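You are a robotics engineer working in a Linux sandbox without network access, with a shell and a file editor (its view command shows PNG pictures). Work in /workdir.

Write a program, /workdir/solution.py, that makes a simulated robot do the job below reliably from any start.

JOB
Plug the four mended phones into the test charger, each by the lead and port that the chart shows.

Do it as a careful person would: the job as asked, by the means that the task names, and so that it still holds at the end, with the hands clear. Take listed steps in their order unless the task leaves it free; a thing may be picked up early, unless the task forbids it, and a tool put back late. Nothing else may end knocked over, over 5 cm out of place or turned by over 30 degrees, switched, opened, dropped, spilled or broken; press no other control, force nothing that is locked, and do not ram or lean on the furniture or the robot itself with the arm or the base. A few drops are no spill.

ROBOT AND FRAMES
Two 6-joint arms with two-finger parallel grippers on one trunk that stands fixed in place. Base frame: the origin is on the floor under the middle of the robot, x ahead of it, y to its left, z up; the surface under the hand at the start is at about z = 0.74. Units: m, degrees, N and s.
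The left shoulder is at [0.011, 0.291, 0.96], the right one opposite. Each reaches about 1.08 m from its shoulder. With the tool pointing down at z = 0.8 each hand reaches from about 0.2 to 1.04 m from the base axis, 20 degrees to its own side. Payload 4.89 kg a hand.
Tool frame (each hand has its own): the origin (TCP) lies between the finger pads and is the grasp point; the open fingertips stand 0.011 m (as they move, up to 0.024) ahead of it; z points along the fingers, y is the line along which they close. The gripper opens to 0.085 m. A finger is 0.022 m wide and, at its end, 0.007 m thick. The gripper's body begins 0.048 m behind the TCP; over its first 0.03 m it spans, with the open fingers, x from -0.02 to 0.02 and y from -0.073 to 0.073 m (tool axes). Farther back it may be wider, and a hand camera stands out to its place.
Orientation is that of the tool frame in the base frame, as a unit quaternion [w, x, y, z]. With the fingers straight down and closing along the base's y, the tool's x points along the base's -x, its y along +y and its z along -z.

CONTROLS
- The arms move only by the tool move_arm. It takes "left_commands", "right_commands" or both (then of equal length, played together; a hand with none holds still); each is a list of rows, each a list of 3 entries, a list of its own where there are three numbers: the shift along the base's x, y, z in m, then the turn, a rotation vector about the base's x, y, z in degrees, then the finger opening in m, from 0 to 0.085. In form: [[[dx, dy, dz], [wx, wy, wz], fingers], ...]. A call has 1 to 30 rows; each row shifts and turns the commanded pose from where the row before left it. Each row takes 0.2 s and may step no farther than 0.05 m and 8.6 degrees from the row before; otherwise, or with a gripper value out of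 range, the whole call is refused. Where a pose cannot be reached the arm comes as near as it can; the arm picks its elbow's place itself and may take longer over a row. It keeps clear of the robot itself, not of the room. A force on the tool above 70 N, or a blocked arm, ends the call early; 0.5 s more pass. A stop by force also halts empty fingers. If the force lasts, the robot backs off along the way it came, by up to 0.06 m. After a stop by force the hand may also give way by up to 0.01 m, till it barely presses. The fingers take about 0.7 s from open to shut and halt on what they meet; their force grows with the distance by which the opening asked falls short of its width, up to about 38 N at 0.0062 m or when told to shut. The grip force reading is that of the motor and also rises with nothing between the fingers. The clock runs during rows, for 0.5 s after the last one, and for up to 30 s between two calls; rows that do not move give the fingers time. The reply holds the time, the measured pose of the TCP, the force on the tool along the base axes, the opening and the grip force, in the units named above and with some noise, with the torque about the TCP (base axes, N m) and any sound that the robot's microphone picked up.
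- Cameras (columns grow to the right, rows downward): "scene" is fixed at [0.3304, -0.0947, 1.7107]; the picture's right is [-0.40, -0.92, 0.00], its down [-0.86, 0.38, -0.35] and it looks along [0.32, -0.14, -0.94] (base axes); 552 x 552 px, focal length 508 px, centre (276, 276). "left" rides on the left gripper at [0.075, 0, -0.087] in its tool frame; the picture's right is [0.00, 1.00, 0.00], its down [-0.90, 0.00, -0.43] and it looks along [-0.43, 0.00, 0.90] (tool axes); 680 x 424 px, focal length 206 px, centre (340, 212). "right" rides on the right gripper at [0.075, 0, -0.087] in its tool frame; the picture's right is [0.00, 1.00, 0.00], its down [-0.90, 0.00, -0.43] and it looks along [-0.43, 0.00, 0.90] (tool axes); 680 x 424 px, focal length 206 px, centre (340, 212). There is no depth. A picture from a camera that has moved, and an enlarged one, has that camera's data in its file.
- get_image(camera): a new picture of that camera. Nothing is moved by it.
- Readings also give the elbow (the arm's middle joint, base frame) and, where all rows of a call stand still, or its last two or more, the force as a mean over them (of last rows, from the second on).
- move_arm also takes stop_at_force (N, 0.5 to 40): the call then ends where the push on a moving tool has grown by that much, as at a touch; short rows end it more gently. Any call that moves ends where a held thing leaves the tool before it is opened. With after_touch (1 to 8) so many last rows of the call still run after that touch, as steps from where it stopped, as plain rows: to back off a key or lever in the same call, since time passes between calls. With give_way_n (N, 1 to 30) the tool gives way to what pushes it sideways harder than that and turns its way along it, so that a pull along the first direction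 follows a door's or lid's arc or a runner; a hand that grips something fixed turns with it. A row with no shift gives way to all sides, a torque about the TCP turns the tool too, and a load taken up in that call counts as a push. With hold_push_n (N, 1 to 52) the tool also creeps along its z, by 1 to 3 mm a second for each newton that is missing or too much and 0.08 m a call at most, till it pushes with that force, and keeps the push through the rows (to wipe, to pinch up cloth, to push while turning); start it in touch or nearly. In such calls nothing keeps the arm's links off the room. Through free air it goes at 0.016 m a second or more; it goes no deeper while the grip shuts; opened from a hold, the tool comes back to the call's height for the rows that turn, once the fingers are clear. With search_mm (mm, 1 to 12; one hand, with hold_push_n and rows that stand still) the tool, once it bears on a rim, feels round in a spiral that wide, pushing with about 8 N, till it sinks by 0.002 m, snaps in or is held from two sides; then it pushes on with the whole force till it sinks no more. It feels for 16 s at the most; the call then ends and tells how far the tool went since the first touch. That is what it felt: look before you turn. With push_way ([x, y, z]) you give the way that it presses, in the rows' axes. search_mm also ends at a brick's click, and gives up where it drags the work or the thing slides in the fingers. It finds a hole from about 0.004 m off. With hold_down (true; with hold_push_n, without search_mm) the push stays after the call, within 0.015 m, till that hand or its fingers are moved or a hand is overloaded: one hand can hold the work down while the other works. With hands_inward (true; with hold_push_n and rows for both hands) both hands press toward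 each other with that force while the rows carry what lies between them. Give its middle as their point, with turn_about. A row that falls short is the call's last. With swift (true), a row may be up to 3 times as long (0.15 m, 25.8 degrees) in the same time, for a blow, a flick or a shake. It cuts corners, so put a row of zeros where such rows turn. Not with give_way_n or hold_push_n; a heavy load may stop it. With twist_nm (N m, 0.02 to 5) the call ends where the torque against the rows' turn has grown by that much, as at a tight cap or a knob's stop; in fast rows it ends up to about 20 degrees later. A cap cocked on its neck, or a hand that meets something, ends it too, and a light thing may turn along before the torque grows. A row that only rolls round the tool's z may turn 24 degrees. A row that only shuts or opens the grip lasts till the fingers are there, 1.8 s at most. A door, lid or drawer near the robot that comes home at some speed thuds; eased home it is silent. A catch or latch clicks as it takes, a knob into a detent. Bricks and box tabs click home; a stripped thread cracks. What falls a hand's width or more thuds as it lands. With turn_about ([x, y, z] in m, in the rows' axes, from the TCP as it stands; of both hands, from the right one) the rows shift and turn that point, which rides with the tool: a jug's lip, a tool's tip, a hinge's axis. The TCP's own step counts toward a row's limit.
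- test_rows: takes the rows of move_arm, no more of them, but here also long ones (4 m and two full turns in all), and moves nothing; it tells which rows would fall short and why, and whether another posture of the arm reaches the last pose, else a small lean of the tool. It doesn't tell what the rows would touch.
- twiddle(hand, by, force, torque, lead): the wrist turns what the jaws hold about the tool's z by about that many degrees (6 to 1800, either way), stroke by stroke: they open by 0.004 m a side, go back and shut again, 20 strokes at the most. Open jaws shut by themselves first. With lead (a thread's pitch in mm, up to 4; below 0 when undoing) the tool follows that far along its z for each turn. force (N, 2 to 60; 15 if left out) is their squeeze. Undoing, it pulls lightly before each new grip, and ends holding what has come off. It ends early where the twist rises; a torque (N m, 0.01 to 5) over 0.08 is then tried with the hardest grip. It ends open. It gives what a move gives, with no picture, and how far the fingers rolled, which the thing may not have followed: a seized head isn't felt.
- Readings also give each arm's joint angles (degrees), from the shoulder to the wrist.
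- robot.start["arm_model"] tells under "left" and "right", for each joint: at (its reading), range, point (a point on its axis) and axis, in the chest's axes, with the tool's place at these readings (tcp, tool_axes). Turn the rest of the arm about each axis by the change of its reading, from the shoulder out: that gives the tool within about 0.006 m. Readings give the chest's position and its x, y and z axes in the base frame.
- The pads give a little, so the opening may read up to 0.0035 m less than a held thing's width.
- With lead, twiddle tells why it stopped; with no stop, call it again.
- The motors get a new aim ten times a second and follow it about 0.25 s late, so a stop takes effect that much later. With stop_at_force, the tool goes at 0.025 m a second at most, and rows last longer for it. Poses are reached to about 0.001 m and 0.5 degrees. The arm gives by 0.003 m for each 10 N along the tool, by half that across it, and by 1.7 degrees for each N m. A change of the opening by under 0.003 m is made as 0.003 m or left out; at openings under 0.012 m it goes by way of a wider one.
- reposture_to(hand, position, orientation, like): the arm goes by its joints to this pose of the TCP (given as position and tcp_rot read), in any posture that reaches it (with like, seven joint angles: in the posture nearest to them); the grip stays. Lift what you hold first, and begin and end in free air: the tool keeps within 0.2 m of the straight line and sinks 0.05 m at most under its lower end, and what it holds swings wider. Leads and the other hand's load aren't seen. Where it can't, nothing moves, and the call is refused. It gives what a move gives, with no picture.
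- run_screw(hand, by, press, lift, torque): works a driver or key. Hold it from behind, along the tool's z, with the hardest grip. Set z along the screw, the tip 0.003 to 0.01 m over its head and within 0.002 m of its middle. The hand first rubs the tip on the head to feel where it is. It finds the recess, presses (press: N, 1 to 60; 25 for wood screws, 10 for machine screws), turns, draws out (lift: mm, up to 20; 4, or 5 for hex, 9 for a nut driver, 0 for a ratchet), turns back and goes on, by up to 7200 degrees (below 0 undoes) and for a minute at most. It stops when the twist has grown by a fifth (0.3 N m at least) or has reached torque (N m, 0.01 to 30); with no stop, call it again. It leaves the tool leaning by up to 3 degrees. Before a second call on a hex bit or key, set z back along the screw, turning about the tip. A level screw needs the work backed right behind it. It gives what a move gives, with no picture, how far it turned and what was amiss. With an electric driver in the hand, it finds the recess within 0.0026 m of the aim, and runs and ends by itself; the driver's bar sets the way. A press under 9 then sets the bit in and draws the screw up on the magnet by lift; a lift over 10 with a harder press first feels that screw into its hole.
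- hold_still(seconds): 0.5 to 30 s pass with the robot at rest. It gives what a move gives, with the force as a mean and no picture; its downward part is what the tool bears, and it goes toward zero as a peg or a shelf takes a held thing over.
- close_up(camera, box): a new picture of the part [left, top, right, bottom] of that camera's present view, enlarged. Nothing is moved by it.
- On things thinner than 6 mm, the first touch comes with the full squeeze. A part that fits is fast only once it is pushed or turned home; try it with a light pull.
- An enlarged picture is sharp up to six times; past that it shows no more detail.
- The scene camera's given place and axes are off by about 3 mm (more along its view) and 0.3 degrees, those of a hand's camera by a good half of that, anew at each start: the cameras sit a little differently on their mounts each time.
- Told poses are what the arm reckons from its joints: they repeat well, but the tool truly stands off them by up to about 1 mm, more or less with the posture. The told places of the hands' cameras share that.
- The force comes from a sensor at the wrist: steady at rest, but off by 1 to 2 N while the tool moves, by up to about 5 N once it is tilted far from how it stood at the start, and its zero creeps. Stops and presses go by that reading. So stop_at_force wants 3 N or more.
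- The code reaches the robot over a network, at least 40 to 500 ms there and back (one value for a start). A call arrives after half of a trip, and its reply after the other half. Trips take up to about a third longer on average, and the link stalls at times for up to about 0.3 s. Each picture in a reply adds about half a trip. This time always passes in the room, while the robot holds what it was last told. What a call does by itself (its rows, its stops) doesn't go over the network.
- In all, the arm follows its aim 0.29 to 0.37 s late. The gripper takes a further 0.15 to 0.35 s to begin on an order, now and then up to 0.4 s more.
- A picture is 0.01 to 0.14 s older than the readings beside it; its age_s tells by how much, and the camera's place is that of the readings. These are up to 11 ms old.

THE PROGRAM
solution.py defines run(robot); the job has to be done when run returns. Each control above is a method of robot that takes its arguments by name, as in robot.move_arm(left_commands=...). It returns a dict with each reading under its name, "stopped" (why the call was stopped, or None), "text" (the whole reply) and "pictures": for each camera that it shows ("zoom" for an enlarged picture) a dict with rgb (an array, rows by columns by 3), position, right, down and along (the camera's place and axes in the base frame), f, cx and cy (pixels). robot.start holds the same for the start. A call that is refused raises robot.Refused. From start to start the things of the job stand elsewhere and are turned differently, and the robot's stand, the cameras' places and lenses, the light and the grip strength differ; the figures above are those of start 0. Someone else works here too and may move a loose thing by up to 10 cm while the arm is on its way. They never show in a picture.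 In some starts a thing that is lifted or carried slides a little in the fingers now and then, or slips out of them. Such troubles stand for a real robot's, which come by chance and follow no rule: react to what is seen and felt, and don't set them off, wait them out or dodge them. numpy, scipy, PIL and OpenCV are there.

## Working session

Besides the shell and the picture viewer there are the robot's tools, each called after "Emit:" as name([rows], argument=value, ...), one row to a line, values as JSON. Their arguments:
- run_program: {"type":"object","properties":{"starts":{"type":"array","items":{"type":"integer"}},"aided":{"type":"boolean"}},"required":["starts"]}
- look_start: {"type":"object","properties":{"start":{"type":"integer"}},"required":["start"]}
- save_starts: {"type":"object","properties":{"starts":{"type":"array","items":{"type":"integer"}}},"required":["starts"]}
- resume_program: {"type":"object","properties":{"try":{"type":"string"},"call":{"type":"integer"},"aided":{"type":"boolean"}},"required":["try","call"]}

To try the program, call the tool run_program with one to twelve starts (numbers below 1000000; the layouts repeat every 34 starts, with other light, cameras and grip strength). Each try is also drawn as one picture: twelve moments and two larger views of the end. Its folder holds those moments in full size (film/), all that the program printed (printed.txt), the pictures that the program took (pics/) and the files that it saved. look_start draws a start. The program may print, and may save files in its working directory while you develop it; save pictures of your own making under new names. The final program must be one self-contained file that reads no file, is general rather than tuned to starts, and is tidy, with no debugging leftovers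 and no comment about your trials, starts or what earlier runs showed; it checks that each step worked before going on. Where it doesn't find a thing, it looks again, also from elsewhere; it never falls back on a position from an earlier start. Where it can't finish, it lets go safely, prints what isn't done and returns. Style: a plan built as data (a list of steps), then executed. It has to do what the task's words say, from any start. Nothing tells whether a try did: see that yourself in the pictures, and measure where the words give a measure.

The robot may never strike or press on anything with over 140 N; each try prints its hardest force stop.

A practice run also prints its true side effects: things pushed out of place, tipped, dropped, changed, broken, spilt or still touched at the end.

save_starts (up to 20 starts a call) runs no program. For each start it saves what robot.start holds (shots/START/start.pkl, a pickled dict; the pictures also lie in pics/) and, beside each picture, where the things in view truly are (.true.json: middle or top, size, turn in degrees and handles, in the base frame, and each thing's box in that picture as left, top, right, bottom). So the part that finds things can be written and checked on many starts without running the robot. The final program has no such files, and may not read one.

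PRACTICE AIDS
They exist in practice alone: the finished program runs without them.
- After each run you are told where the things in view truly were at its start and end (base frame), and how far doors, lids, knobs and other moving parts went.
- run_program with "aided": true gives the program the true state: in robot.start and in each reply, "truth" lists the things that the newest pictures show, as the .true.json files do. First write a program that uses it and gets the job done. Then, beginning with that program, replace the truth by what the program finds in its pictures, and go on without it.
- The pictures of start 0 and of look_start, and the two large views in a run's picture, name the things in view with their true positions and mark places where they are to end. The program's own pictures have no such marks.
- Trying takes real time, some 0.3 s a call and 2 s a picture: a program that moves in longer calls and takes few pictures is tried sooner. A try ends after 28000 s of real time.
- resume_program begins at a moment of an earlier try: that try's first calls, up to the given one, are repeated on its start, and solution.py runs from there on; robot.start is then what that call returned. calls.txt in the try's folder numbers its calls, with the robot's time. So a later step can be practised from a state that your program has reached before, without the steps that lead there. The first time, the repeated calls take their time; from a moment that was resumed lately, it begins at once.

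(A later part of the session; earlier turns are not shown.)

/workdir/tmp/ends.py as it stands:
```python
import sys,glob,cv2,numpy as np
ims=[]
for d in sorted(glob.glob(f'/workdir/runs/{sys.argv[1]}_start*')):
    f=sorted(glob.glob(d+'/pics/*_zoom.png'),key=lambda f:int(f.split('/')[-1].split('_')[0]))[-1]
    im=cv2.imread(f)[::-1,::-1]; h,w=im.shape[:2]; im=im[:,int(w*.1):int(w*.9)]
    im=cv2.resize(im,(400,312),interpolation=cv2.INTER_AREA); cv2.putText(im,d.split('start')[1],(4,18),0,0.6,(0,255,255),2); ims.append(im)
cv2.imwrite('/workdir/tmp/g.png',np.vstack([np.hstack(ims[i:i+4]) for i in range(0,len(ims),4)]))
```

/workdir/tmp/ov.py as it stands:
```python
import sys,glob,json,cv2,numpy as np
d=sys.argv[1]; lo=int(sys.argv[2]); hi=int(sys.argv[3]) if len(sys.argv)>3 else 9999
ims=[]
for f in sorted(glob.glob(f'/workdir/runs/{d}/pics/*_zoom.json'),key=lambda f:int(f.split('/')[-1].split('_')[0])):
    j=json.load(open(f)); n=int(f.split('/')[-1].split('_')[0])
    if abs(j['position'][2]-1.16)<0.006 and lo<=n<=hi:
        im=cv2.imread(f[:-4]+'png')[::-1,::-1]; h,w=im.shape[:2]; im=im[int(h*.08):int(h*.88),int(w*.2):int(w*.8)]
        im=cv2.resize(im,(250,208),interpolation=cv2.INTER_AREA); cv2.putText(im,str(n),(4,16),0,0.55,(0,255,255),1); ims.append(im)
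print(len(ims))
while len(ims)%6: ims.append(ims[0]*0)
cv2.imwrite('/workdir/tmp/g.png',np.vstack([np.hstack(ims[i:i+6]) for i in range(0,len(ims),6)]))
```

View /workdir/tmp/g.png

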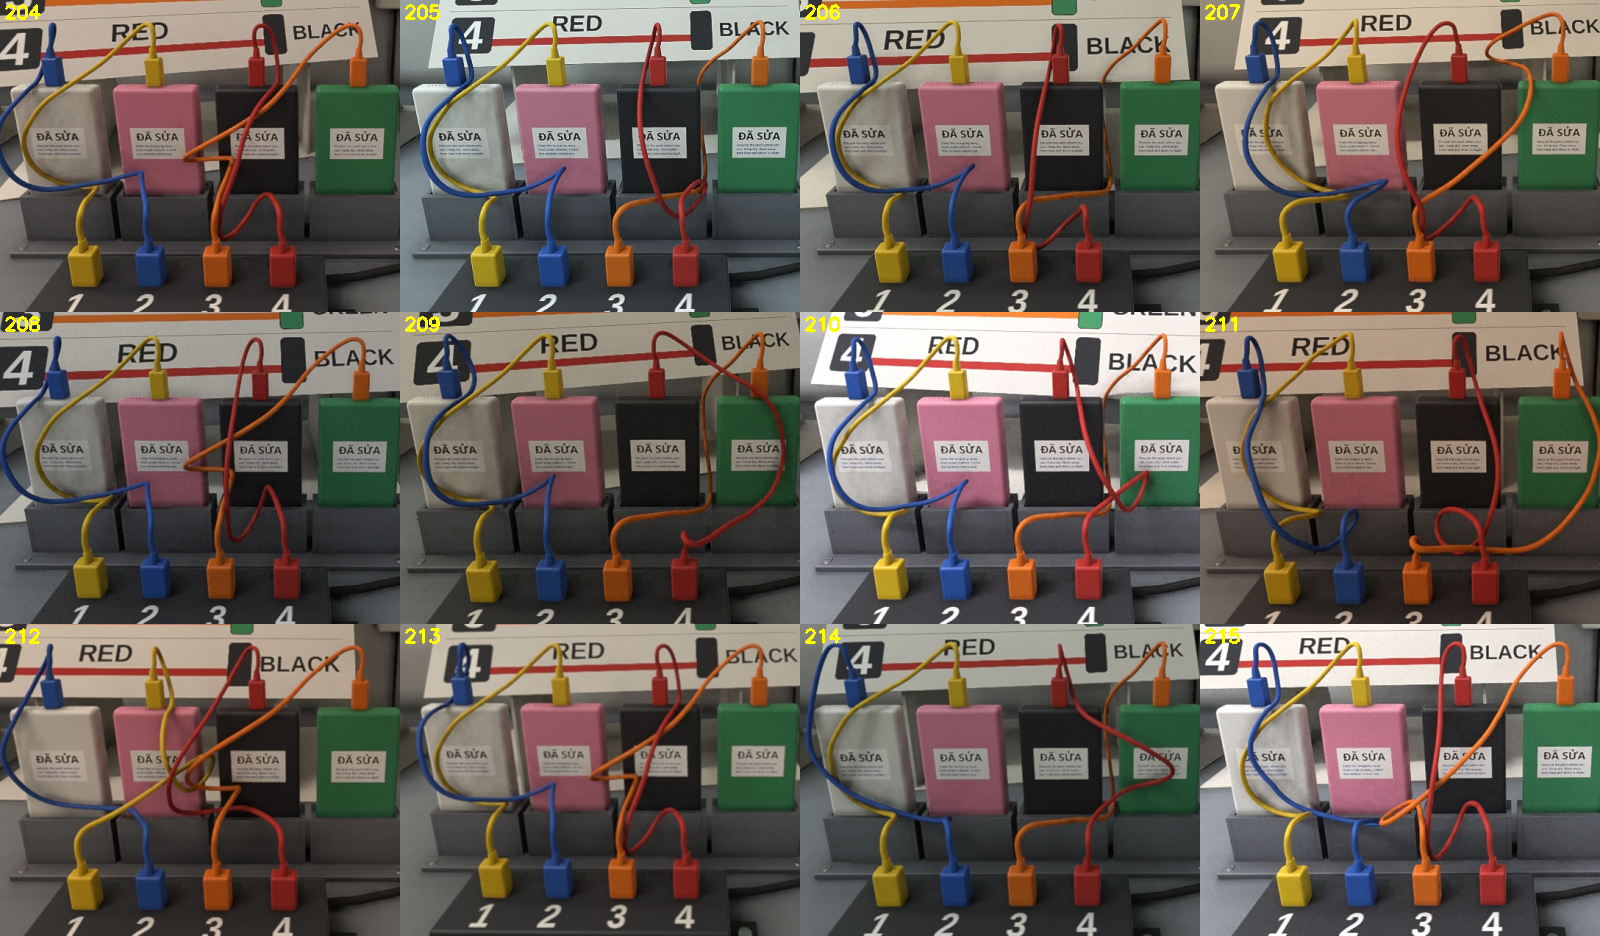

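Emit:
run_program(starts=[216,217,218,219,220,221,222,223,224,225])

```text
start 216: the program ran to its end; ended at 967 s after 382 calls; force stops 0; side effects: none; picture: runs/043_start216/film.png
truly, at the start (base frame, m): yellow lead middle [0.594, -0.126, 0.742]; wide yellow plug middle [0.688, -0.086, 0.744], turned -81.0 degrees; slim yellow plug middle [0.695, -0.135, 0.744], turned -81.0 degrees; blue lead middle [0.649, -0.166, 0.744]; wide blue plug middle [0.756, -0.166, 0.744], turned -115.0 degrees; slim blue plug middle [0.734, -0.211, 0.744], turned -115.0 degrees; orange lead middle [0.646, -0.398, 0.742]; wide orange plug middle [0.72, -0.327, 0.744], turned -61.0 degrees; slim orange plug middle [0.744, -0.371, 0.744], turned -61.0 degrees; red lead middle [0.634, -0.014, 0.742]; wide red plug middle [0.726, 0.03, 0.744], turned -79.0 degrees; slim red plug middle [0.736, -0.019, 0.744], turned -79.0 degrees; bridge contact middle [0.656, 0.121, 0.755], turned -90.0 degrees; minus contact middle [0.656, 0.169, 0.755], turned -90.0 degrees; plus contact middle [0.722, 0.121, 0.755], turned -90.0 degrees; bridge contact middle [0.722, 0.169, 0.755], turned -90.0 degrees
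truly, at the end (base frame, m): yellow lead middle [0.881, -0.07, 0.862]; wide yellow plug middle [0.826, -0.099, 0.788], turned 91.0 degrees; slim yellow plug middle [0.903, -0.124, 0.899], turned 90.0 degrees; blue lead middle [0.882, -0.056, 0.849]; wide blue plug middle [0.826, -0.143, 0.788], turned 91.0 degrees; slim blue plug middle [0.903, -0.042, 0.899], turned 90.0 degrees; orange lead middle [0.907, -0.241, 0.851]; wide orange plug middle [0.826, -0.187, 0.788], turned 90.0 degrees; slim orange plug middle [0.903, -0.287, 0.899], turned 90.0 degrees; red lead middle [0.872, -0.213, 0.849]; wide red plug middle [0.826, -0.231, 0.789], turned 90.0 degrees; slim red plug middle [0.903, -0.206, 0.899], turned 90.0 degrees; black phone middle [0.903, -0.206, 0.816], turned -90.0 degrees; green phone middle [0.903, -0.288, 0.816], turned -90.0 degrees; pink phone middle [0.903, -0.124, 0.816], turned -90.0 degrees; white phone middle [0.903, -0.042, 0.816], turned -90.0 degrees

start 217: the program ran to its end; ended at 3410 s after 1469 calls; force stops 0; side effects: none; picture: runs/043_start217/film.png
truly, at the start (base frame, m): yellow lead middle [0.566, -0.192, 0.742]; wide yellow plug middle [0.636, -0.118, 0.744], turned -58.0 degrees; slim yellow plug middle [0.663, -0.161, 0.744], turned -58.0 degrees; blue lead middle [0.604, -0.294, 0.743]; wide blue plug middle [0.683, -0.227, 0.744], turned -69.0 degrees; slim blue plug middle [0.701, -0.273, 0.744], turned -69.0 degrees; orange lead middle [0.549, -0.369, 0.742]; wide orange plug middle [0.626, -0.303, 0.744], turned -64.0 degrees; slim orange plug middle [0.648, -0.348, 0.744], turned -64.0 degrees; red lead middle [0.645, -0.034, 0.742]; wide red plug middle [0.717, 0.039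, 0.744], turned -59.0 degrees; slim red plug middle [0.742, -0.004, 0.744], turned -59.0 degrees; bridge contact middle [0.606, 0.121, 0.755], turned -90.0 degrees; minus contact middle [0.606, 0.169, 0.755], turned -90.0 degrees; plus contact middle [0.672, 0.121, 0.755], turned -90.0 degrees; bridge contact middle [0.672, 0.169, 0.755], turned -90.0 degrees
truly, at the end (base frame, m): yellow lead middle [0.805, -0.104, 0.859]; wide yellow plug middle [0.776, -0.099, 0.789], turned 90.0 degrees; slim yellow plug middle [0.853, -0.124, 0.899], turned 88.0 degrees; blue lead middle [0.813, -0.094, 0.85]; wide blue plug middle [0.776, -0.143, 0.789], turned -92.0 degrees; slim blue plug middle [0.853, -0.042, 0.899], turned -91.0 degrees; orange lead middle [0.85, -0.245, 0.842]; wide orange plug middle [0.775, -0.187, 0.789], turned 89.0 degrees; slim orange plug middle [0.853, -0.288, 0.899], turned 90.0 degrees; red lead middle [0.824, -0.24, 0.853]; wide red plug middle [0.776, -0.231, 0.789], turned 90.0 degrees; slim red plug middle [0.853, -0.206, 0.899], turned 90.0 degrees; black phone middle [0.853, -0.206, 0.816], turned -90.0 degrees; green phone middle [0.853, -0.288, 0.816], turned -90.0 degrees; pink phone middle [0.853, -0.124, 0.816], turned -90.0 degrees; white phone middle [0.853, -0.042, 0.816], turned -90.0 degrees
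Mishap: the plug does not go in.
Mishap: the lead cannot be taken as it lies.
Mishap: the lead slipped out of the fingers.
Mishap: the lead cannot be taken as it lies.
Mishap: the lead cannot be taken as it lies.
Mishap: the plug sits askew in the fingers.
Mishap: the fingers came down on something.
Mishap: the fingers did not get the lead.

start 218: the program ran to its end; ended at 988 s after 426 calls; force stops 0; side effects: none; picture: runs/043_start218/film.png
truly, at the start (base frame, m): yellow lead middle [0.662, -0.153, 0.742]; wide yellow plug middle [0.755, -0.113, 0.744], turned -80.0 degrees; slim yellow plug middle [0.763, -0.162, 0.744], turned -80.0 degrees; blue lead middle [0.66, -0.25, 0.743]; wide blue plug middle [0.758, -0.279, 0.744], turned -122.0 degrees; slim blue plug middle [0.731, -0.321, 0.744], turned -123.0 degrees; orange lead middle [0.562, -0.407, 0.741]; wide orange plug middle [0.647, -0.352, 0.744], turned -71.0 degrees; slim orange plug middle [0.663, -0.4, 0.744], turned -71.0 degrees; red lead middle [0.624, -0.033, 0.742]; wide red plug middle [0.716, 0.011, 0.744], turned -79.0 degrees; slim red plug middle [0.725, -0.038, 0.744], turned -79.0 degrees; bridge contact middle [0.656, 0.071, 0.755], turned -90.0 degrees; minus contact middle [0.656, 0.119, 0.755], turned -90.0 degrees; plus contact middle [0.722, 0.071, 0.755], turned -90.0 degrees; bridge contact middle [0.722, 0.119, 0.755], turned -90.0 degrees
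truly, at the end (base frame, m): yellow lead middle [0.88, -0.119, 0.863]; wide yellow plug middle [0.826, -0.149, 0.789], turned 90.0 degrees; slim yellow plug middle [0.903, -0.173, 0.899], turned 89.0 degrees; blue lead middle [0.873, -0.143, 0.864]; wide blue plug middle [0.827, -0.193, 0.789], turned -90.0 degrees; slim blue plug middle [0.903, -0.092, 0.899], turned -90.0 degrees; orange lead middle [0.908, -0.291, 0.852]; wide orange plug middle [0.826, -0.237, 0.788], turned 89.0 degrees; slim orange plug middle [0.903, -0.338, 0.899], turned 90.0 degrees; red lead middle [0.873, -0.263, 0.85]; wide red plug middle [0.826, -0.281, 0.789], turned 90.0 degrees; slim red plug middle [0.903, -0.256, 0.899], turned 89.0 degrees; black phone middle [0.903, -0.255, 0.816], turned -90.0 degrees; green phone middle [0.903, -0.338, 0.816], turned -90.0 degrees; pink phone middle [0.903, -0.174, 0.816], turned -90.0 degrees; white phone middle [0.903, -0.092, 0.816], turned -90.0 degrees

start 219: the program ran to its end; ended at 947 s after 417 calls; force stops 0; side effects: none; picture: runs/043_start219/film.png
truly, at the start (base frame, m): yellow lead middle [0.609, -0.111, 0.742]; wide yellow plug middle [0.709, -0.09, 0.744], turned -93.0 degrees; slim yellow plug middle [0.706, -0.14, 0.744], turned -93.0 degrees; blue lead middle [0.652, -0.256, 0.743]; wide blue plug middle [0.746, -0.214, 0.744], turned -80.0 degrees; slim blue plug middle [0.752, -0.263, 0.745], turned -79.0 degrees; orange lead middle [0.697, -0.293, 0.742]; wide orange plug middle [0.798, -0.306, 0.744], turned -112.0 degrees; slim orange plug middle [0.779, -0.352, 0.744], turned -112.0 degrees; red lead middle [0.772, 0.037, 0.742]; wide red plug middle [0.875, 0.026, 0.744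], turned -113.0 degrees; slim red plug middle [0.855, -0.02, 0.744], turned -113.0 degrees; bridge contact middle [0.656, 0.121, 0.755], turned -90.0 degrees; minus contact middle [0.656, 0.169, 0.755], turned -90.0 degrees; plus contact middle [0.722, 0.121, 0.755], turned -90.0 degrees; bridge contact middle [0.722, 0.169, 0.755], turned -90.0 degrees
truly, at the end (base frame, m): yellow lead middle [0.883, -0.07, 0.858]; wide yellow plug middle [0.826, -0.099, 0.788], turned 90.0 degrees; slim yellow plug middle [0.903, -0.124, 0.899], turned 89.0 degrees; blue lead middle [0.881, -0.071, 0.855]; wide blue plug middle [0.826, -0.143, 0.788], turned 90.0 degrees; slim blue plug middle [0.903, -0.042, 0.899], turned 90.0 degrees; orange lead middle [0.869, -0.208, 0.862]; wide orange plug middle [0.826, -0.187, 0.789], turned 90.0 degrees; slim orange plug middle [0.903, -0.288, 0.899], turned 90.0 degrees; red lead middle [0.867, -0.2, 0.85]; wide red plug middle [0.826, -0.231, 0.789], turned 90.0 degrees; slim red plug middle [0.903, -0.206, 0.899], turned 90.0 degrees; black phone middle [0.903, -0.206, 0.816], turned -90.0 degrees; green phone middle [0.903, -0.288, 0.816], turned -90.0 degrees; pink phone middle [0.903, -0.124, 0.816], turned -90.0 degrees; white phone middle [0.903, -0.042, 0.816], turned -90.0 degrees

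start 220: the program ran to its end; ended at 1127 s after 423 calls; force stops 0; side effects: none; picture: runs/043_start220/film.png
truly, at the start (base frame, m): yellow lead middle [0.619, -0.092, 0.742]; wide yellow plug middle [0.711, -0.049, 0.744], turned -79.0 degrees; slim yellow plug middle [0.72, -0.098, 0.744], turned -79.0 degrees; blue lead middle [0.599, -0.204, 0.742]; wide blue plug middle [0.694, -0.169, 0.744], turned -84.0 degrees; slim blue plug middle [0.699, -0.219, 0.744], turned -84.0 degrees; orange lead middle [0.713, -0.35, 0.742]; wide orange plug middle [0.815, -0.353, 0.744], turned -106.0 degrees; slim orange plug middle [0.801, -0.402, 0.744], turned -106.0 degrees; red lead middle [0.602, 0.037, 0.742]; wide red plug middle [0.704, 0.038, 0.744], turned -104.0 degrees; slim red plug middle [0.692, -0.011, 0.744], turned -104.0 degrees; bridge contact middle [0.656, 0.121, 0.755], turned -90.0 degrees; minus contact middle [0.656, 0.169, 0.755], turned -90.0 degrees; plus contact middle [0.722, 0.121, 0.755], turned -90.0 degrees; bridge contact middle [0.722, 0.169, 0.755], turned -90.0 degrees
truly, at the end (base frame, m): yellow lead middle [0.882, -0.07, 0.857]; wide yellow plug middle [0.826, -0.099, 0.789], turned 91.0 degrees; slim yellow plug middle [0.903, -0.123, 0.899], turned 90.0 degrees; blue lead middle [0.869, -0.085, 0.859]; wide blue plug middle [0.826, -0.143, 0.789], turned 90.0 degrees; slim blue plug middle [0.903, -0.042, 0.899], turned 90.0 degrees; orange lead middle [0.874, -0.206, 0.861]; wide orange plug middle [0.826, -0.187, 0.789], turned 90.0 degrees; slim orange plug middle [0.903, -0.287, 0.899], turned 90.0 degrees; red lead middle [0.875, -0.189, 0.855]; wide red plug middle [0.826,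 -0.231, 0.789], turned 90.0 degrees; slim red plug middle [0.903, -0.205, 0.899], turned 90.0 degrees; black phone middle [0.903, -0.206, 0.816], turned -90.0 degrees; green phone middle [0.903, -0.288, 0.816], turned -90.0 degrees; pink phone middle [0.903, -0.124, 0.816], turned -90.0 degrees; white phone middle [0.903, -0.042, 0.816], turned -90.0 degrees

start 221: the program ran to its end; ended at 980 s after 373 calls; force stops 0; side effects: none; picture: runs/043_start221/film.png
truly, at the start (base frame, m): yellow lead middle [0.614, -0.168, 0.742]; wide yellow plug middle [0.701, -0.116, 0.744], turned -72.0 degrees; slim yellow plug middle [0.715, -0.163, 0.744], turned -78.0 degrees; blue lead middle [0.595, -0.266, 0.742]; wide blue plug middle [0.682, -0.227, 0.744], turned -82.0 degrees; slim blue plug middle [0.703, -0.275, 0.744], turned -88.0 degrees; orange lead middle [0.673, -0.411, 0.742]; wide orange plug middle [0.752, -0.347, 0.744], turned -66.0 degrees; slim orange plug middle [0.773, -0.393, 0.744], turned -66.0 degrees; red lead middle [0.54, 0.019, 0.742]; wide red plug middle [0.636, 0.053, 0.744], turned -85.0 degrees; slim red plug middle [0.64, 0.003, 0.744], turned -85.0 degrees; bridge contact middle [0.606, 0.121, 0.755], turned -90.0 degrees; minus contact middle [0.606, 0.169, 0.755], turned -90.0 degrees; plus contact middle [0.672, 0.121, 0.755], turned -90.0 degrees; bridge contact middle [0.672, 0.169, 0.755], turned -90.0 degrees
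truly, at the end (base frame, m): yellow lead middle [0.845, -0.102, 0.847]; wide yellow plug middle [0.776, -0.098, 0.788], turned 90.0 degrees; slim yellow plug middle [0.853, -0.123, 0.899], turned 91.0 degrees; blue lead middle [0.828, -0.101, 0.84]; wide blue plug middle [0.776, -0.143, 0.789], turned 89.0 degrees; slim blue plug middle [0.853, -0.042, 0.899], turned 90.0 degrees; orange lead middle [0.857, -0.242, 0.85]; wide orange plug middle [0.776, -0.187, 0.789], turned 90.0 degrees; slim orange plug middle [0.853, -0.288, 0.899], turned 91.0 degrees; red lead middle [0.821, -0.213, 0.848]; wide red plug middle [0.776, -0.231, 0.788], turned 91.0 degrees; slim red plug middle [0.853, -0.206, 0.899], turned 90.0 degrees; black phone middle [0.853, -0.206, 0.816], turned -90.0 degrees; green phone middle [0.853, -0.288, 0.816], turned -90.0 degrees; pink phone middle [0.853, -0.123, 0.816], turned -90.0 degrees; white phone middle [0.853, -0.042, 0.816], turned -90.0 degrees

start 222: the program ran to its end; ended at 1731 s after 715 calls; force stops 0; side effects: none; picture: runs/043_start222/film.png
truly, at the start (base frame, m): yellow lead middle [0.63, -0.188, 0.742]; wide yellow plug middle [0.699, -0.114, 0.744], turned -57.0 degrees; slim yellow plug middle [0.726, -0.156, 0.744], turned -57.0 degrees; blue lead middle [0.663, -0.286, 0.742]; wide blue plug middle [0.746, -0.228, 0.744], turned -69.0 degrees; slim blue plug middle [0.764, -0.275, 0.744], turned -69.0 degrees; orange lead middle [0.706, -0.436, 0.742]; wide orange plug middle [0.779, -0.366, 0.744], turned -61.0 degrees; slim orange plug middle [0.803, -0.41, 0.744], turned -61.0 degrees; red lead middle [0.617, 0.054, 0.742]; wide red plug middle [0.722, 0.053, 0.744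], turned -113.0 degrees; slim red plug middle [0.702, 0.007, 0.744], turned -113.0 degrees; bridge contact middle [0.656, 0.121, 0.755], turned -90.0 degrees; minus contact middle [0.656, 0.169, 0.755], turned -90.0 degrees; plus contact middle [0.722, 0.121, 0.755], turned -90.0 degrees; bridge contact middle [0.722, 0.169, 0.755], turned -90.0 degrees
truly, at the end (base frame, m): yellow lead middle [0.886, -0.087, 0.852]; wide yellow plug middle [0.826, -0.099, 0.788], turned 90.0 degrees; slim yellow plug middle [0.903, -0.124, 0.899], turned 90.0 degrees; blue lead middle [0.882, -0.087, 0.845]; wide blue plug middle [0.826, -0.143, 0.788], turned 89.0 degrees; slim blue plug middle [0.903, -0.042, 0.899], turned 90.0 degrees; orange lead middle [0.903, -0.239, 0.849]; wide orange plug middle [0.826, -0.187, 0.789], turned 89.0 degrees; slim orange plug middle [0.903, -0.288, 0.899], turned 91.0 degrees; red lead middle [0.859, -0.218, 0.849]; wide red plug middle [0.826, -0.231, 0.788], turned -90.0 degrees; slim red plug middle [0.903, -0.206, 0.899], turned 90.0 degrees; black phone middle [0.903, -0.206, 0.816], turned -90.0 degrees; green phone middle [0.903, -0.288, 0.816], turned -90.0 degrees; pink phone middle [0.903, -0.124, 0.816], turned -90.0 degrees; white phone middle [0.903, -0.042, 0.816], turned -90.0 degrees
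Mishap: the plug sits askew in the fingers.

start 223: the program ran to its end; ended at 1014 s after 466 calls; force stops 0; side effects: none; picture: runs/043_start223/film.png
truly, at the start (base frame, m): yellow lead middle [0.575, -0.102, 0.742]; wide yellow plug middle [0.677, -0.099, 0.744], turned -102.0 degrees; slim yellow plug middle [0.666, -0.147, 0.744], turned -102.0 degrees; blue lead middle [0.564, -0.227, 0.742]; wide blue plug middle [0.659, -0.189, 0.744], turned -83.0 degrees; slim blue plug middle [0.665, -0.239, 0.744], turned -83.0 degrees; orange lead middle [0.541, -0.393, 0.742]; wide orange plug middle [0.625, -0.336, 0.744], turned -70.0 degrees; slim orange plug middle [0.642, -0.383, 0.744], turned -70.0 degrees; red lead middle [0.593, 0.014, 0.742]; wide red plug middle [0.692, -0.01, 0.744], turned -118.0 degrees; slim red plug middle [0.669, -0.054, 0.744], turned -118.0 degrees; bridge contact middle [0.606, 0.121, 0.755], turned -90.0 degrees; plus contact middle [0.672, 0.121, 0.755], turned -90.0 degrees; minus contact middle [0.606, 0.169, 0.755], turned -90.0 degrees; bridge contact middle [0.672, 0.169, 0.755], turned -90.0 degrees
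truly, at the end (base frame, m): yellow lead middle [0.835, -0.073, 0.855]; wide yellow plug middle [0.776, -0.099, 0.789], turned 90.0 degrees; slim yellow plug middle [0.853, -0.124, 0.899], turned 90.0 degrees; blue lead middle [0.833, -0.061, 0.848]; wide blue plug middle [0.776, -0.143, 0.788], turned 91.0 degrees; slim blue plug middle [0.853, -0.042, 0.899], turned -91.0 degrees; orange lead middle [0.857, -0.242, 0.851]; wide orange plug middle [0.776, -0.187, 0.789], turned 90.0 degrees; slim orange plug middle [0.853, -0.288, 0.899], turned 90.0 degrees; red lead middle [0.82, -0.212, 0.847]; wide red plug middle [0.776, -0.231, 0.788], turned 90.0 degrees; slim red plug middle [0.853, -0.206, 0.899], turned 90.0 degrees; black phone middle [0.853, -0.206, 0.816], turned -90.0 degrees; green phone middle [0.853, -0.288, 0.816], turned -90.0 degrees; pink phone middle [0.853, -0.124, 0.816], turned -90.0 degrees; white phone middle [0.853, -0.042, 0.816], turned -90.0 degrees

start 224: the program ran to its end; ended at 1080 s after 475 calls; force stops 0; side effects: none; picture: runs/043_start224/film.png
truly, at the start (base frame, m): yellow lead middle [0.623, -0.133, 0.742]; wide yellow plug middle [0.724, -0.131, 0.744], turned -103.0 degrees; slim yellow plug middle [0.713, -0.18, 0.744], turned -103.0 degrees; blue lead middle [0.629, -0.223, 0.742]; wide blue plug middle [0.728, -0.248, 0.744], turned -118.0 degrees; slim blue plug middle [0.704, -0.291, 0.744], turned -118.0 degrees; orange lead middle [0.66, -0.324, 0.742]; wide orange plug middle [0.762, -0.341, 0.744], turned -118.0 degrees; slim orange plug middle [0.739, -0.385, 0.744], turned -118.0 degrees; red lead middle [0.76, -0.016, 0.742]; wide red plug middle [0.862, -0.007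, 0.744], turned -100.0 degrees; slim red plug middle [0.853, -0.057, 0.744], turned -100.0 degrees; bridge contact middle [0.656, 0.071, 0.755], turned -90.0 degrees; minus contact middle [0.656, 0.119, 0.755], turned -90.0 degrees; plus contact middle [0.722, 0.071, 0.755], turned -90.0 degrees; bridge contact middle [0.722, 0.119, 0.755], turned -90.0 degrees
truly, at the end (base frame, m): yellow lead middle [0.883, -0.123, 0.855]; wide yellow plug middle [0.826, -0.148, 0.789], turned 90.0 degrees; slim yellow plug middle [0.903, -0.174, 0.899], turned 90.0 degrees; blue lead middle [0.878, -0.116, 0.852]; wide blue plug middle [0.826, -0.192, 0.788], turned 90.0 degrees; slim blue plug middle [0.903, -0.092, 0.899], turned 90.0 degrees; orange lead middle [0.878, -0.312, 0.849]; wide orange plug middle [0.826, -0.236, 0.789], turned -90.0 degrees; slim orange plug middle [0.903, -0.338, 0.899], turned -90.0 degrees; red lead middle [0.867, -0.252, 0.849]; wide red plug middle [0.826, -0.281, 0.789], turned 90.0 degrees; slim red plug middle [0.904, -0.256, 0.899], turned 90.0 degrees; black phone middle [0.903, -0.256, 0.816], turned -90.0 degrees; green phone middle [0.903, -0.338, 0.816], turned -90.0 degrees; pink phone middle [0.903, -0.174, 0.816], turned -90.0 degrees; white phone middle [0.903, -0.092, 0.816], turned -90.0 degrees

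start 225: the program ran to its end; ended at 1130 s after 441 calls; force stops 0; side effects: none; picture: runs/043_start225/film.png
truly, at the start (base frame, m): yellow lead middle [0.674, -0.26, 0.742]; wide yellow plug middle [0.764, -0.212, 0.744], turned -76.0 degrees; slim yellow plug middle [0.776, -0.261, 0.744], turned -76.0 degrees; blue lead middle [0.658, -0.379, 0.742]; wide blue plug middle [0.75, -0.336, 0.744], turned -79.0 degrees; slim blue plug middle [0.76, -0.385, 0.744], turned -79.0 degrees; orange lead middle [0.611, -0.461, 0.743]; wide orange plug middle [0.684, -0.39, 0.745], turned -60.0 degrees; slim orange plug middle [0.709, -0.434, 0.744], turned -60.0 degrees; red lead middle [0.612, -0.047, 0.742]; wide red plug middle [0.714, -0.052, 0.744], turned -109.0 degrees; slim red plug middle [0.698, -0.099, 0.744], turned -109.0 degrees; minus contact middle [0.656, 0.069, 0.755], turned -90.0 degrees; bridge contact middle [0.656, 0.021, 0.755], turned -90.0 degrees; bridge contact middle [0.722, 0.069, 0.755], turned -90.0 degrees; plus contact middle [0.722, 0.021, 0.755], turned -90.0 degrees
truly, at the end (base frame, m): yellow lead middle [0.893, -0.203, 0.845]; wide yellow plug middle [0.826, -0.198, 0.789], turned 91.0 degrees; slim yellow plug middle [0.903, -0.224, 0.899], turned 90.0 degrees; blue lead middle [0.867, -0.223, 0.87]; wide blue plug middle [0.826, -0.243, 0.788], turned 89.0 degrees; slim blue plug middle [0.903, -0.142, 0.899], turned 91.0 degrees; orange lead middle [0.886, -0.318, 0.857]; wide orange plug middle [0.826, -0.287, 0.788], turned 90.0 degrees; slim orange plug middle [0.903, -0.387, 0.899], turned 90.0 degrees; red lead middle [0.873, -0.308, 0.851]; wide red plug middle [0.826, -0.331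, 0.789], turned 90.0 degrees; slim red plug middle [0.903, -0.305, 0.899], turned 89.0 degrees; black phone middle [0.903, -0.306, 0.816], turned -90.0 degrees; green phone middle [0.903, -0.388, 0.816], turned -90.0 degrees; pink phone middle [0.903, -0.224, 0.816], turned -90.0 degrees; white phone middle [0.903, -0.142, 0.816], turned -90.0 degrees
Mishap: the plug sits askew in the fingers.
```

```bash
cd /workdir && sed -i 's/^cv2.imwrite/while len(ims)%4: ims.append(ims[0]*0)\ncv2.imwrite/' tmp/ends.py && python3 tmp/ends.py 043 && cp tmp/g.png tmp/g1.png && python3 tmp/ov.py 043_start217 0 && cmp solution.py runs/043_start225/solution.py && echo same; grep -H . runs/04[123]_start*/printed.txt | sed 's/runs\/04._//; s/\/printed.txt//' | cut -c1-130; grep -nE "dbg|note\(|show\(|keep\(|snap\(|open\(|pickle|truth" solution.py; tail -16 solution.py
```

```text
38
same
start232:Mishap: the fingers did not get the plug by its sides.
start232:Mishap: the plug sits askew in the fingers.
start233:Mishap: the right hand fell short of its goal.
start206:Mishap: the plug sits askew in the fingers.
start209:Mishap: the plug sits askew in the fingers.
start209:Mishap: stopped in row 2 (right hand): the held thing left the tool; the commanded pose is now the measured one.
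start211:Mishap: the plug sits askew in the fingers.
start214:Mishap: stopped in row 4 (right hand): the held thing left the tool; the commanded pose is now the measured one.
start215:Mishap: the fingers did not get the plug by its sides.
start217:Mishap: the plug does not go in.
start217:Mishap: the lead cannot be taken as it lies.
start217:Mishap: the lead slipped out of the fingers.
start217:Mishap: the lead cannot be taken as it lies.
start217:Mishap: the lead cannot be taken as it lies.
start217:Mishap: the plug sits askew in the fingers.
start217:Mishap: the fingers came down on something.
start217:Mishap: the fingers did not get the lead.
start222:Mishap: the plug sits askew in the fingers.
start225:Mishap: the plug sits askew in the fingers.
            except Trouble as trouble:
                print(f"Mishap: {trouble}.")
                self.recover()


def run(robot):
    job = Job(robot)
    try:
        plan = job.make_plan()
        job.carry_out(plan)
    except Trouble as trouble:
        print(f"Not done: {trouble}.")
        return
    for step in plan:
        if not step.done:
            print(f"Not done: {step}.")
```

View /workdir/tmp/g1.png

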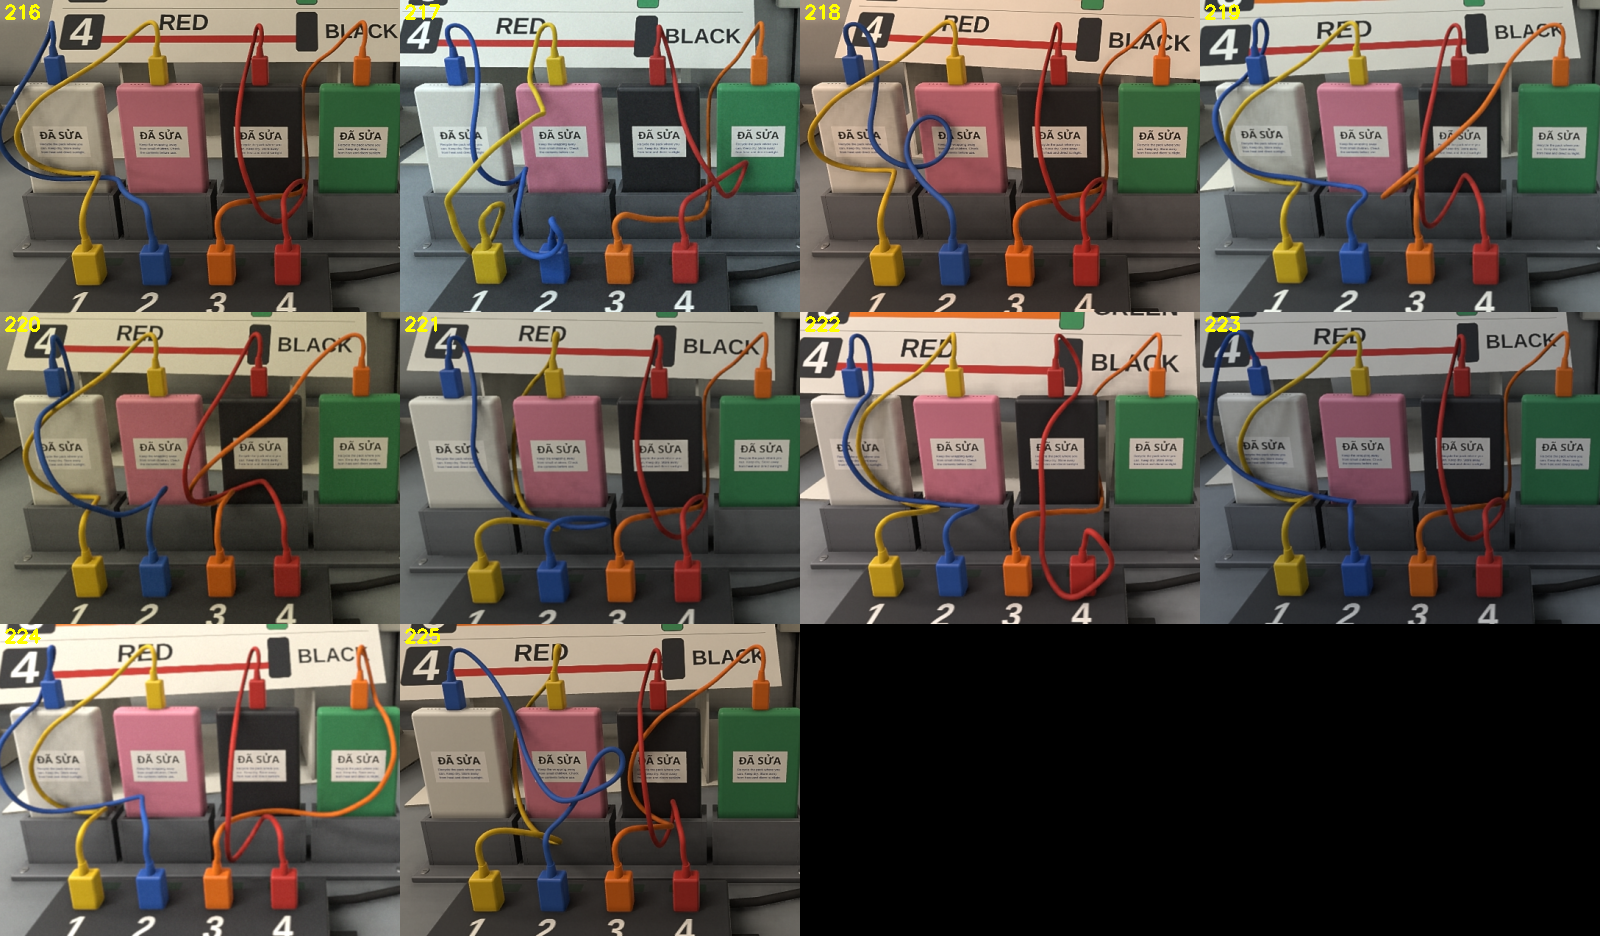

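View /workdir/tmp/g.png

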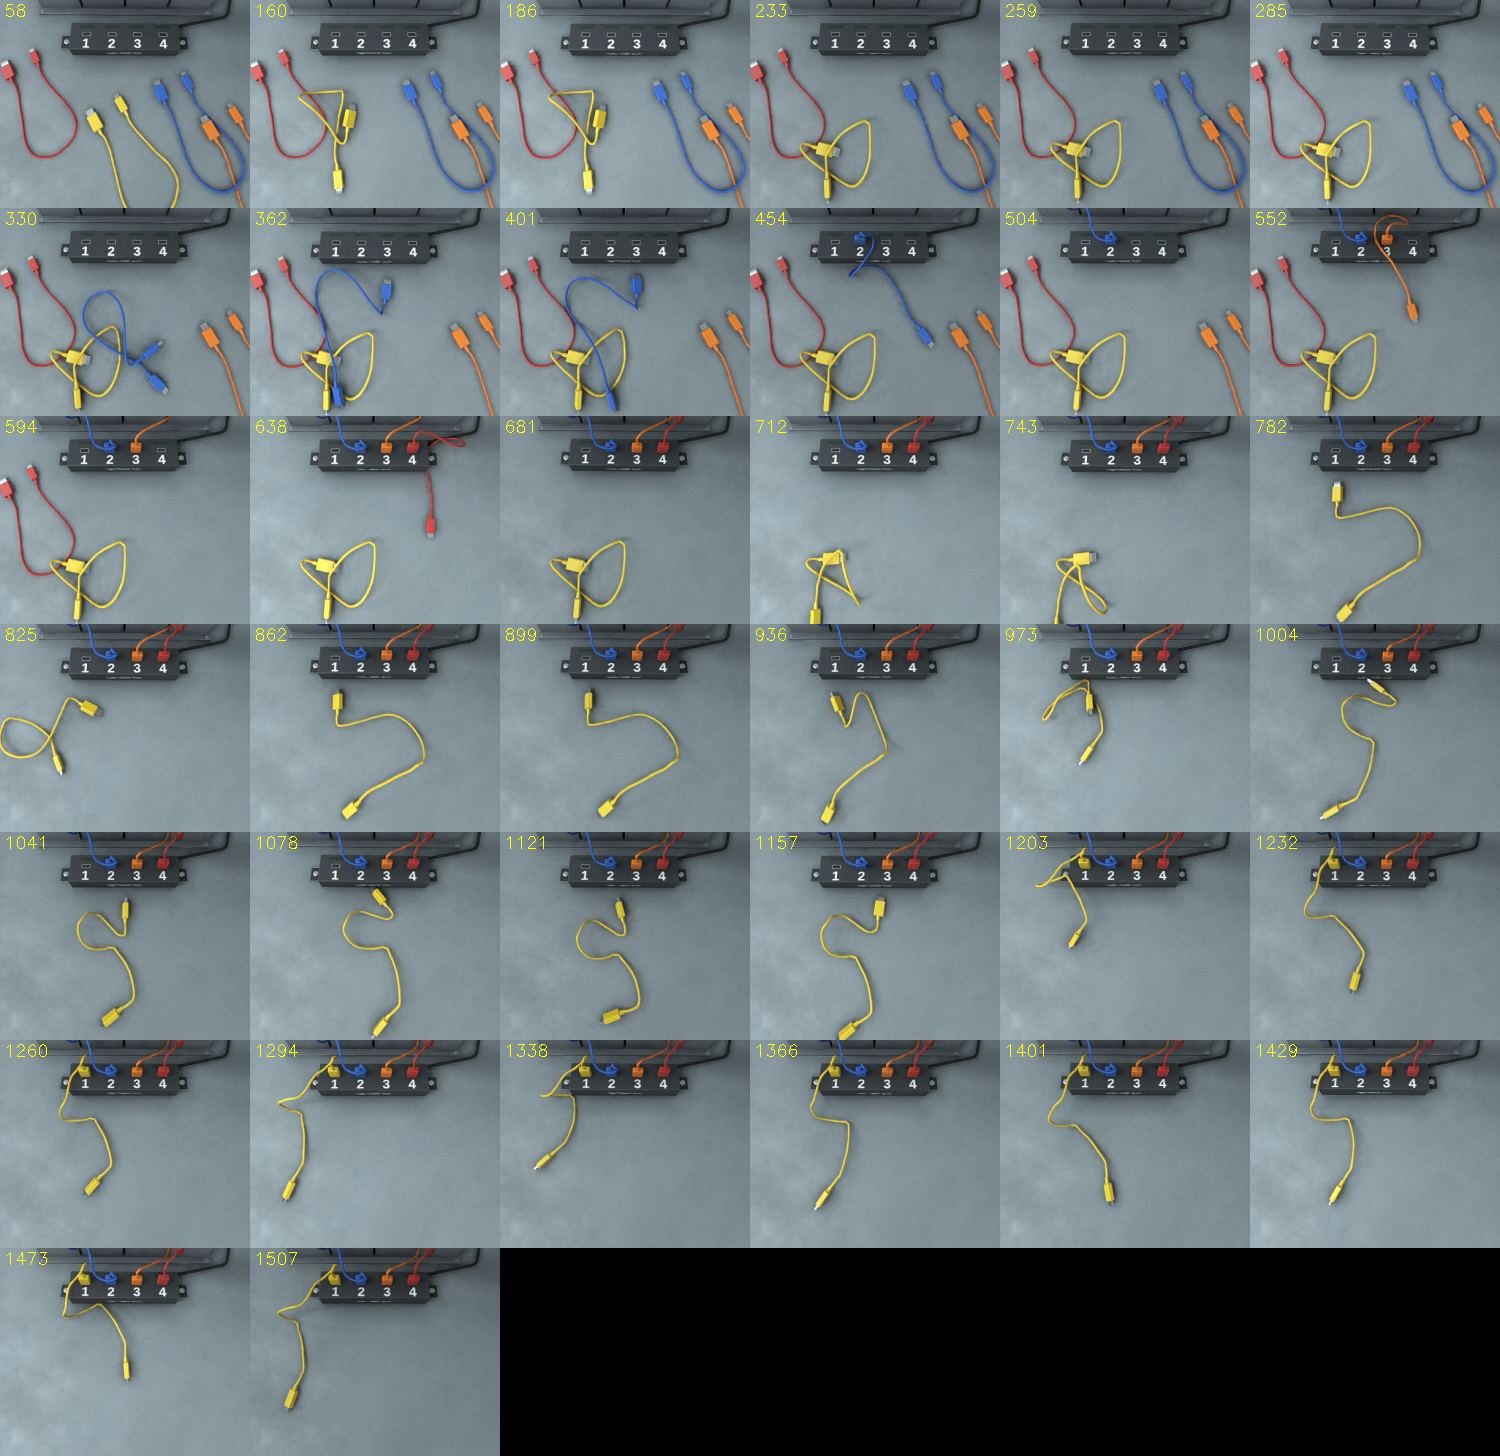

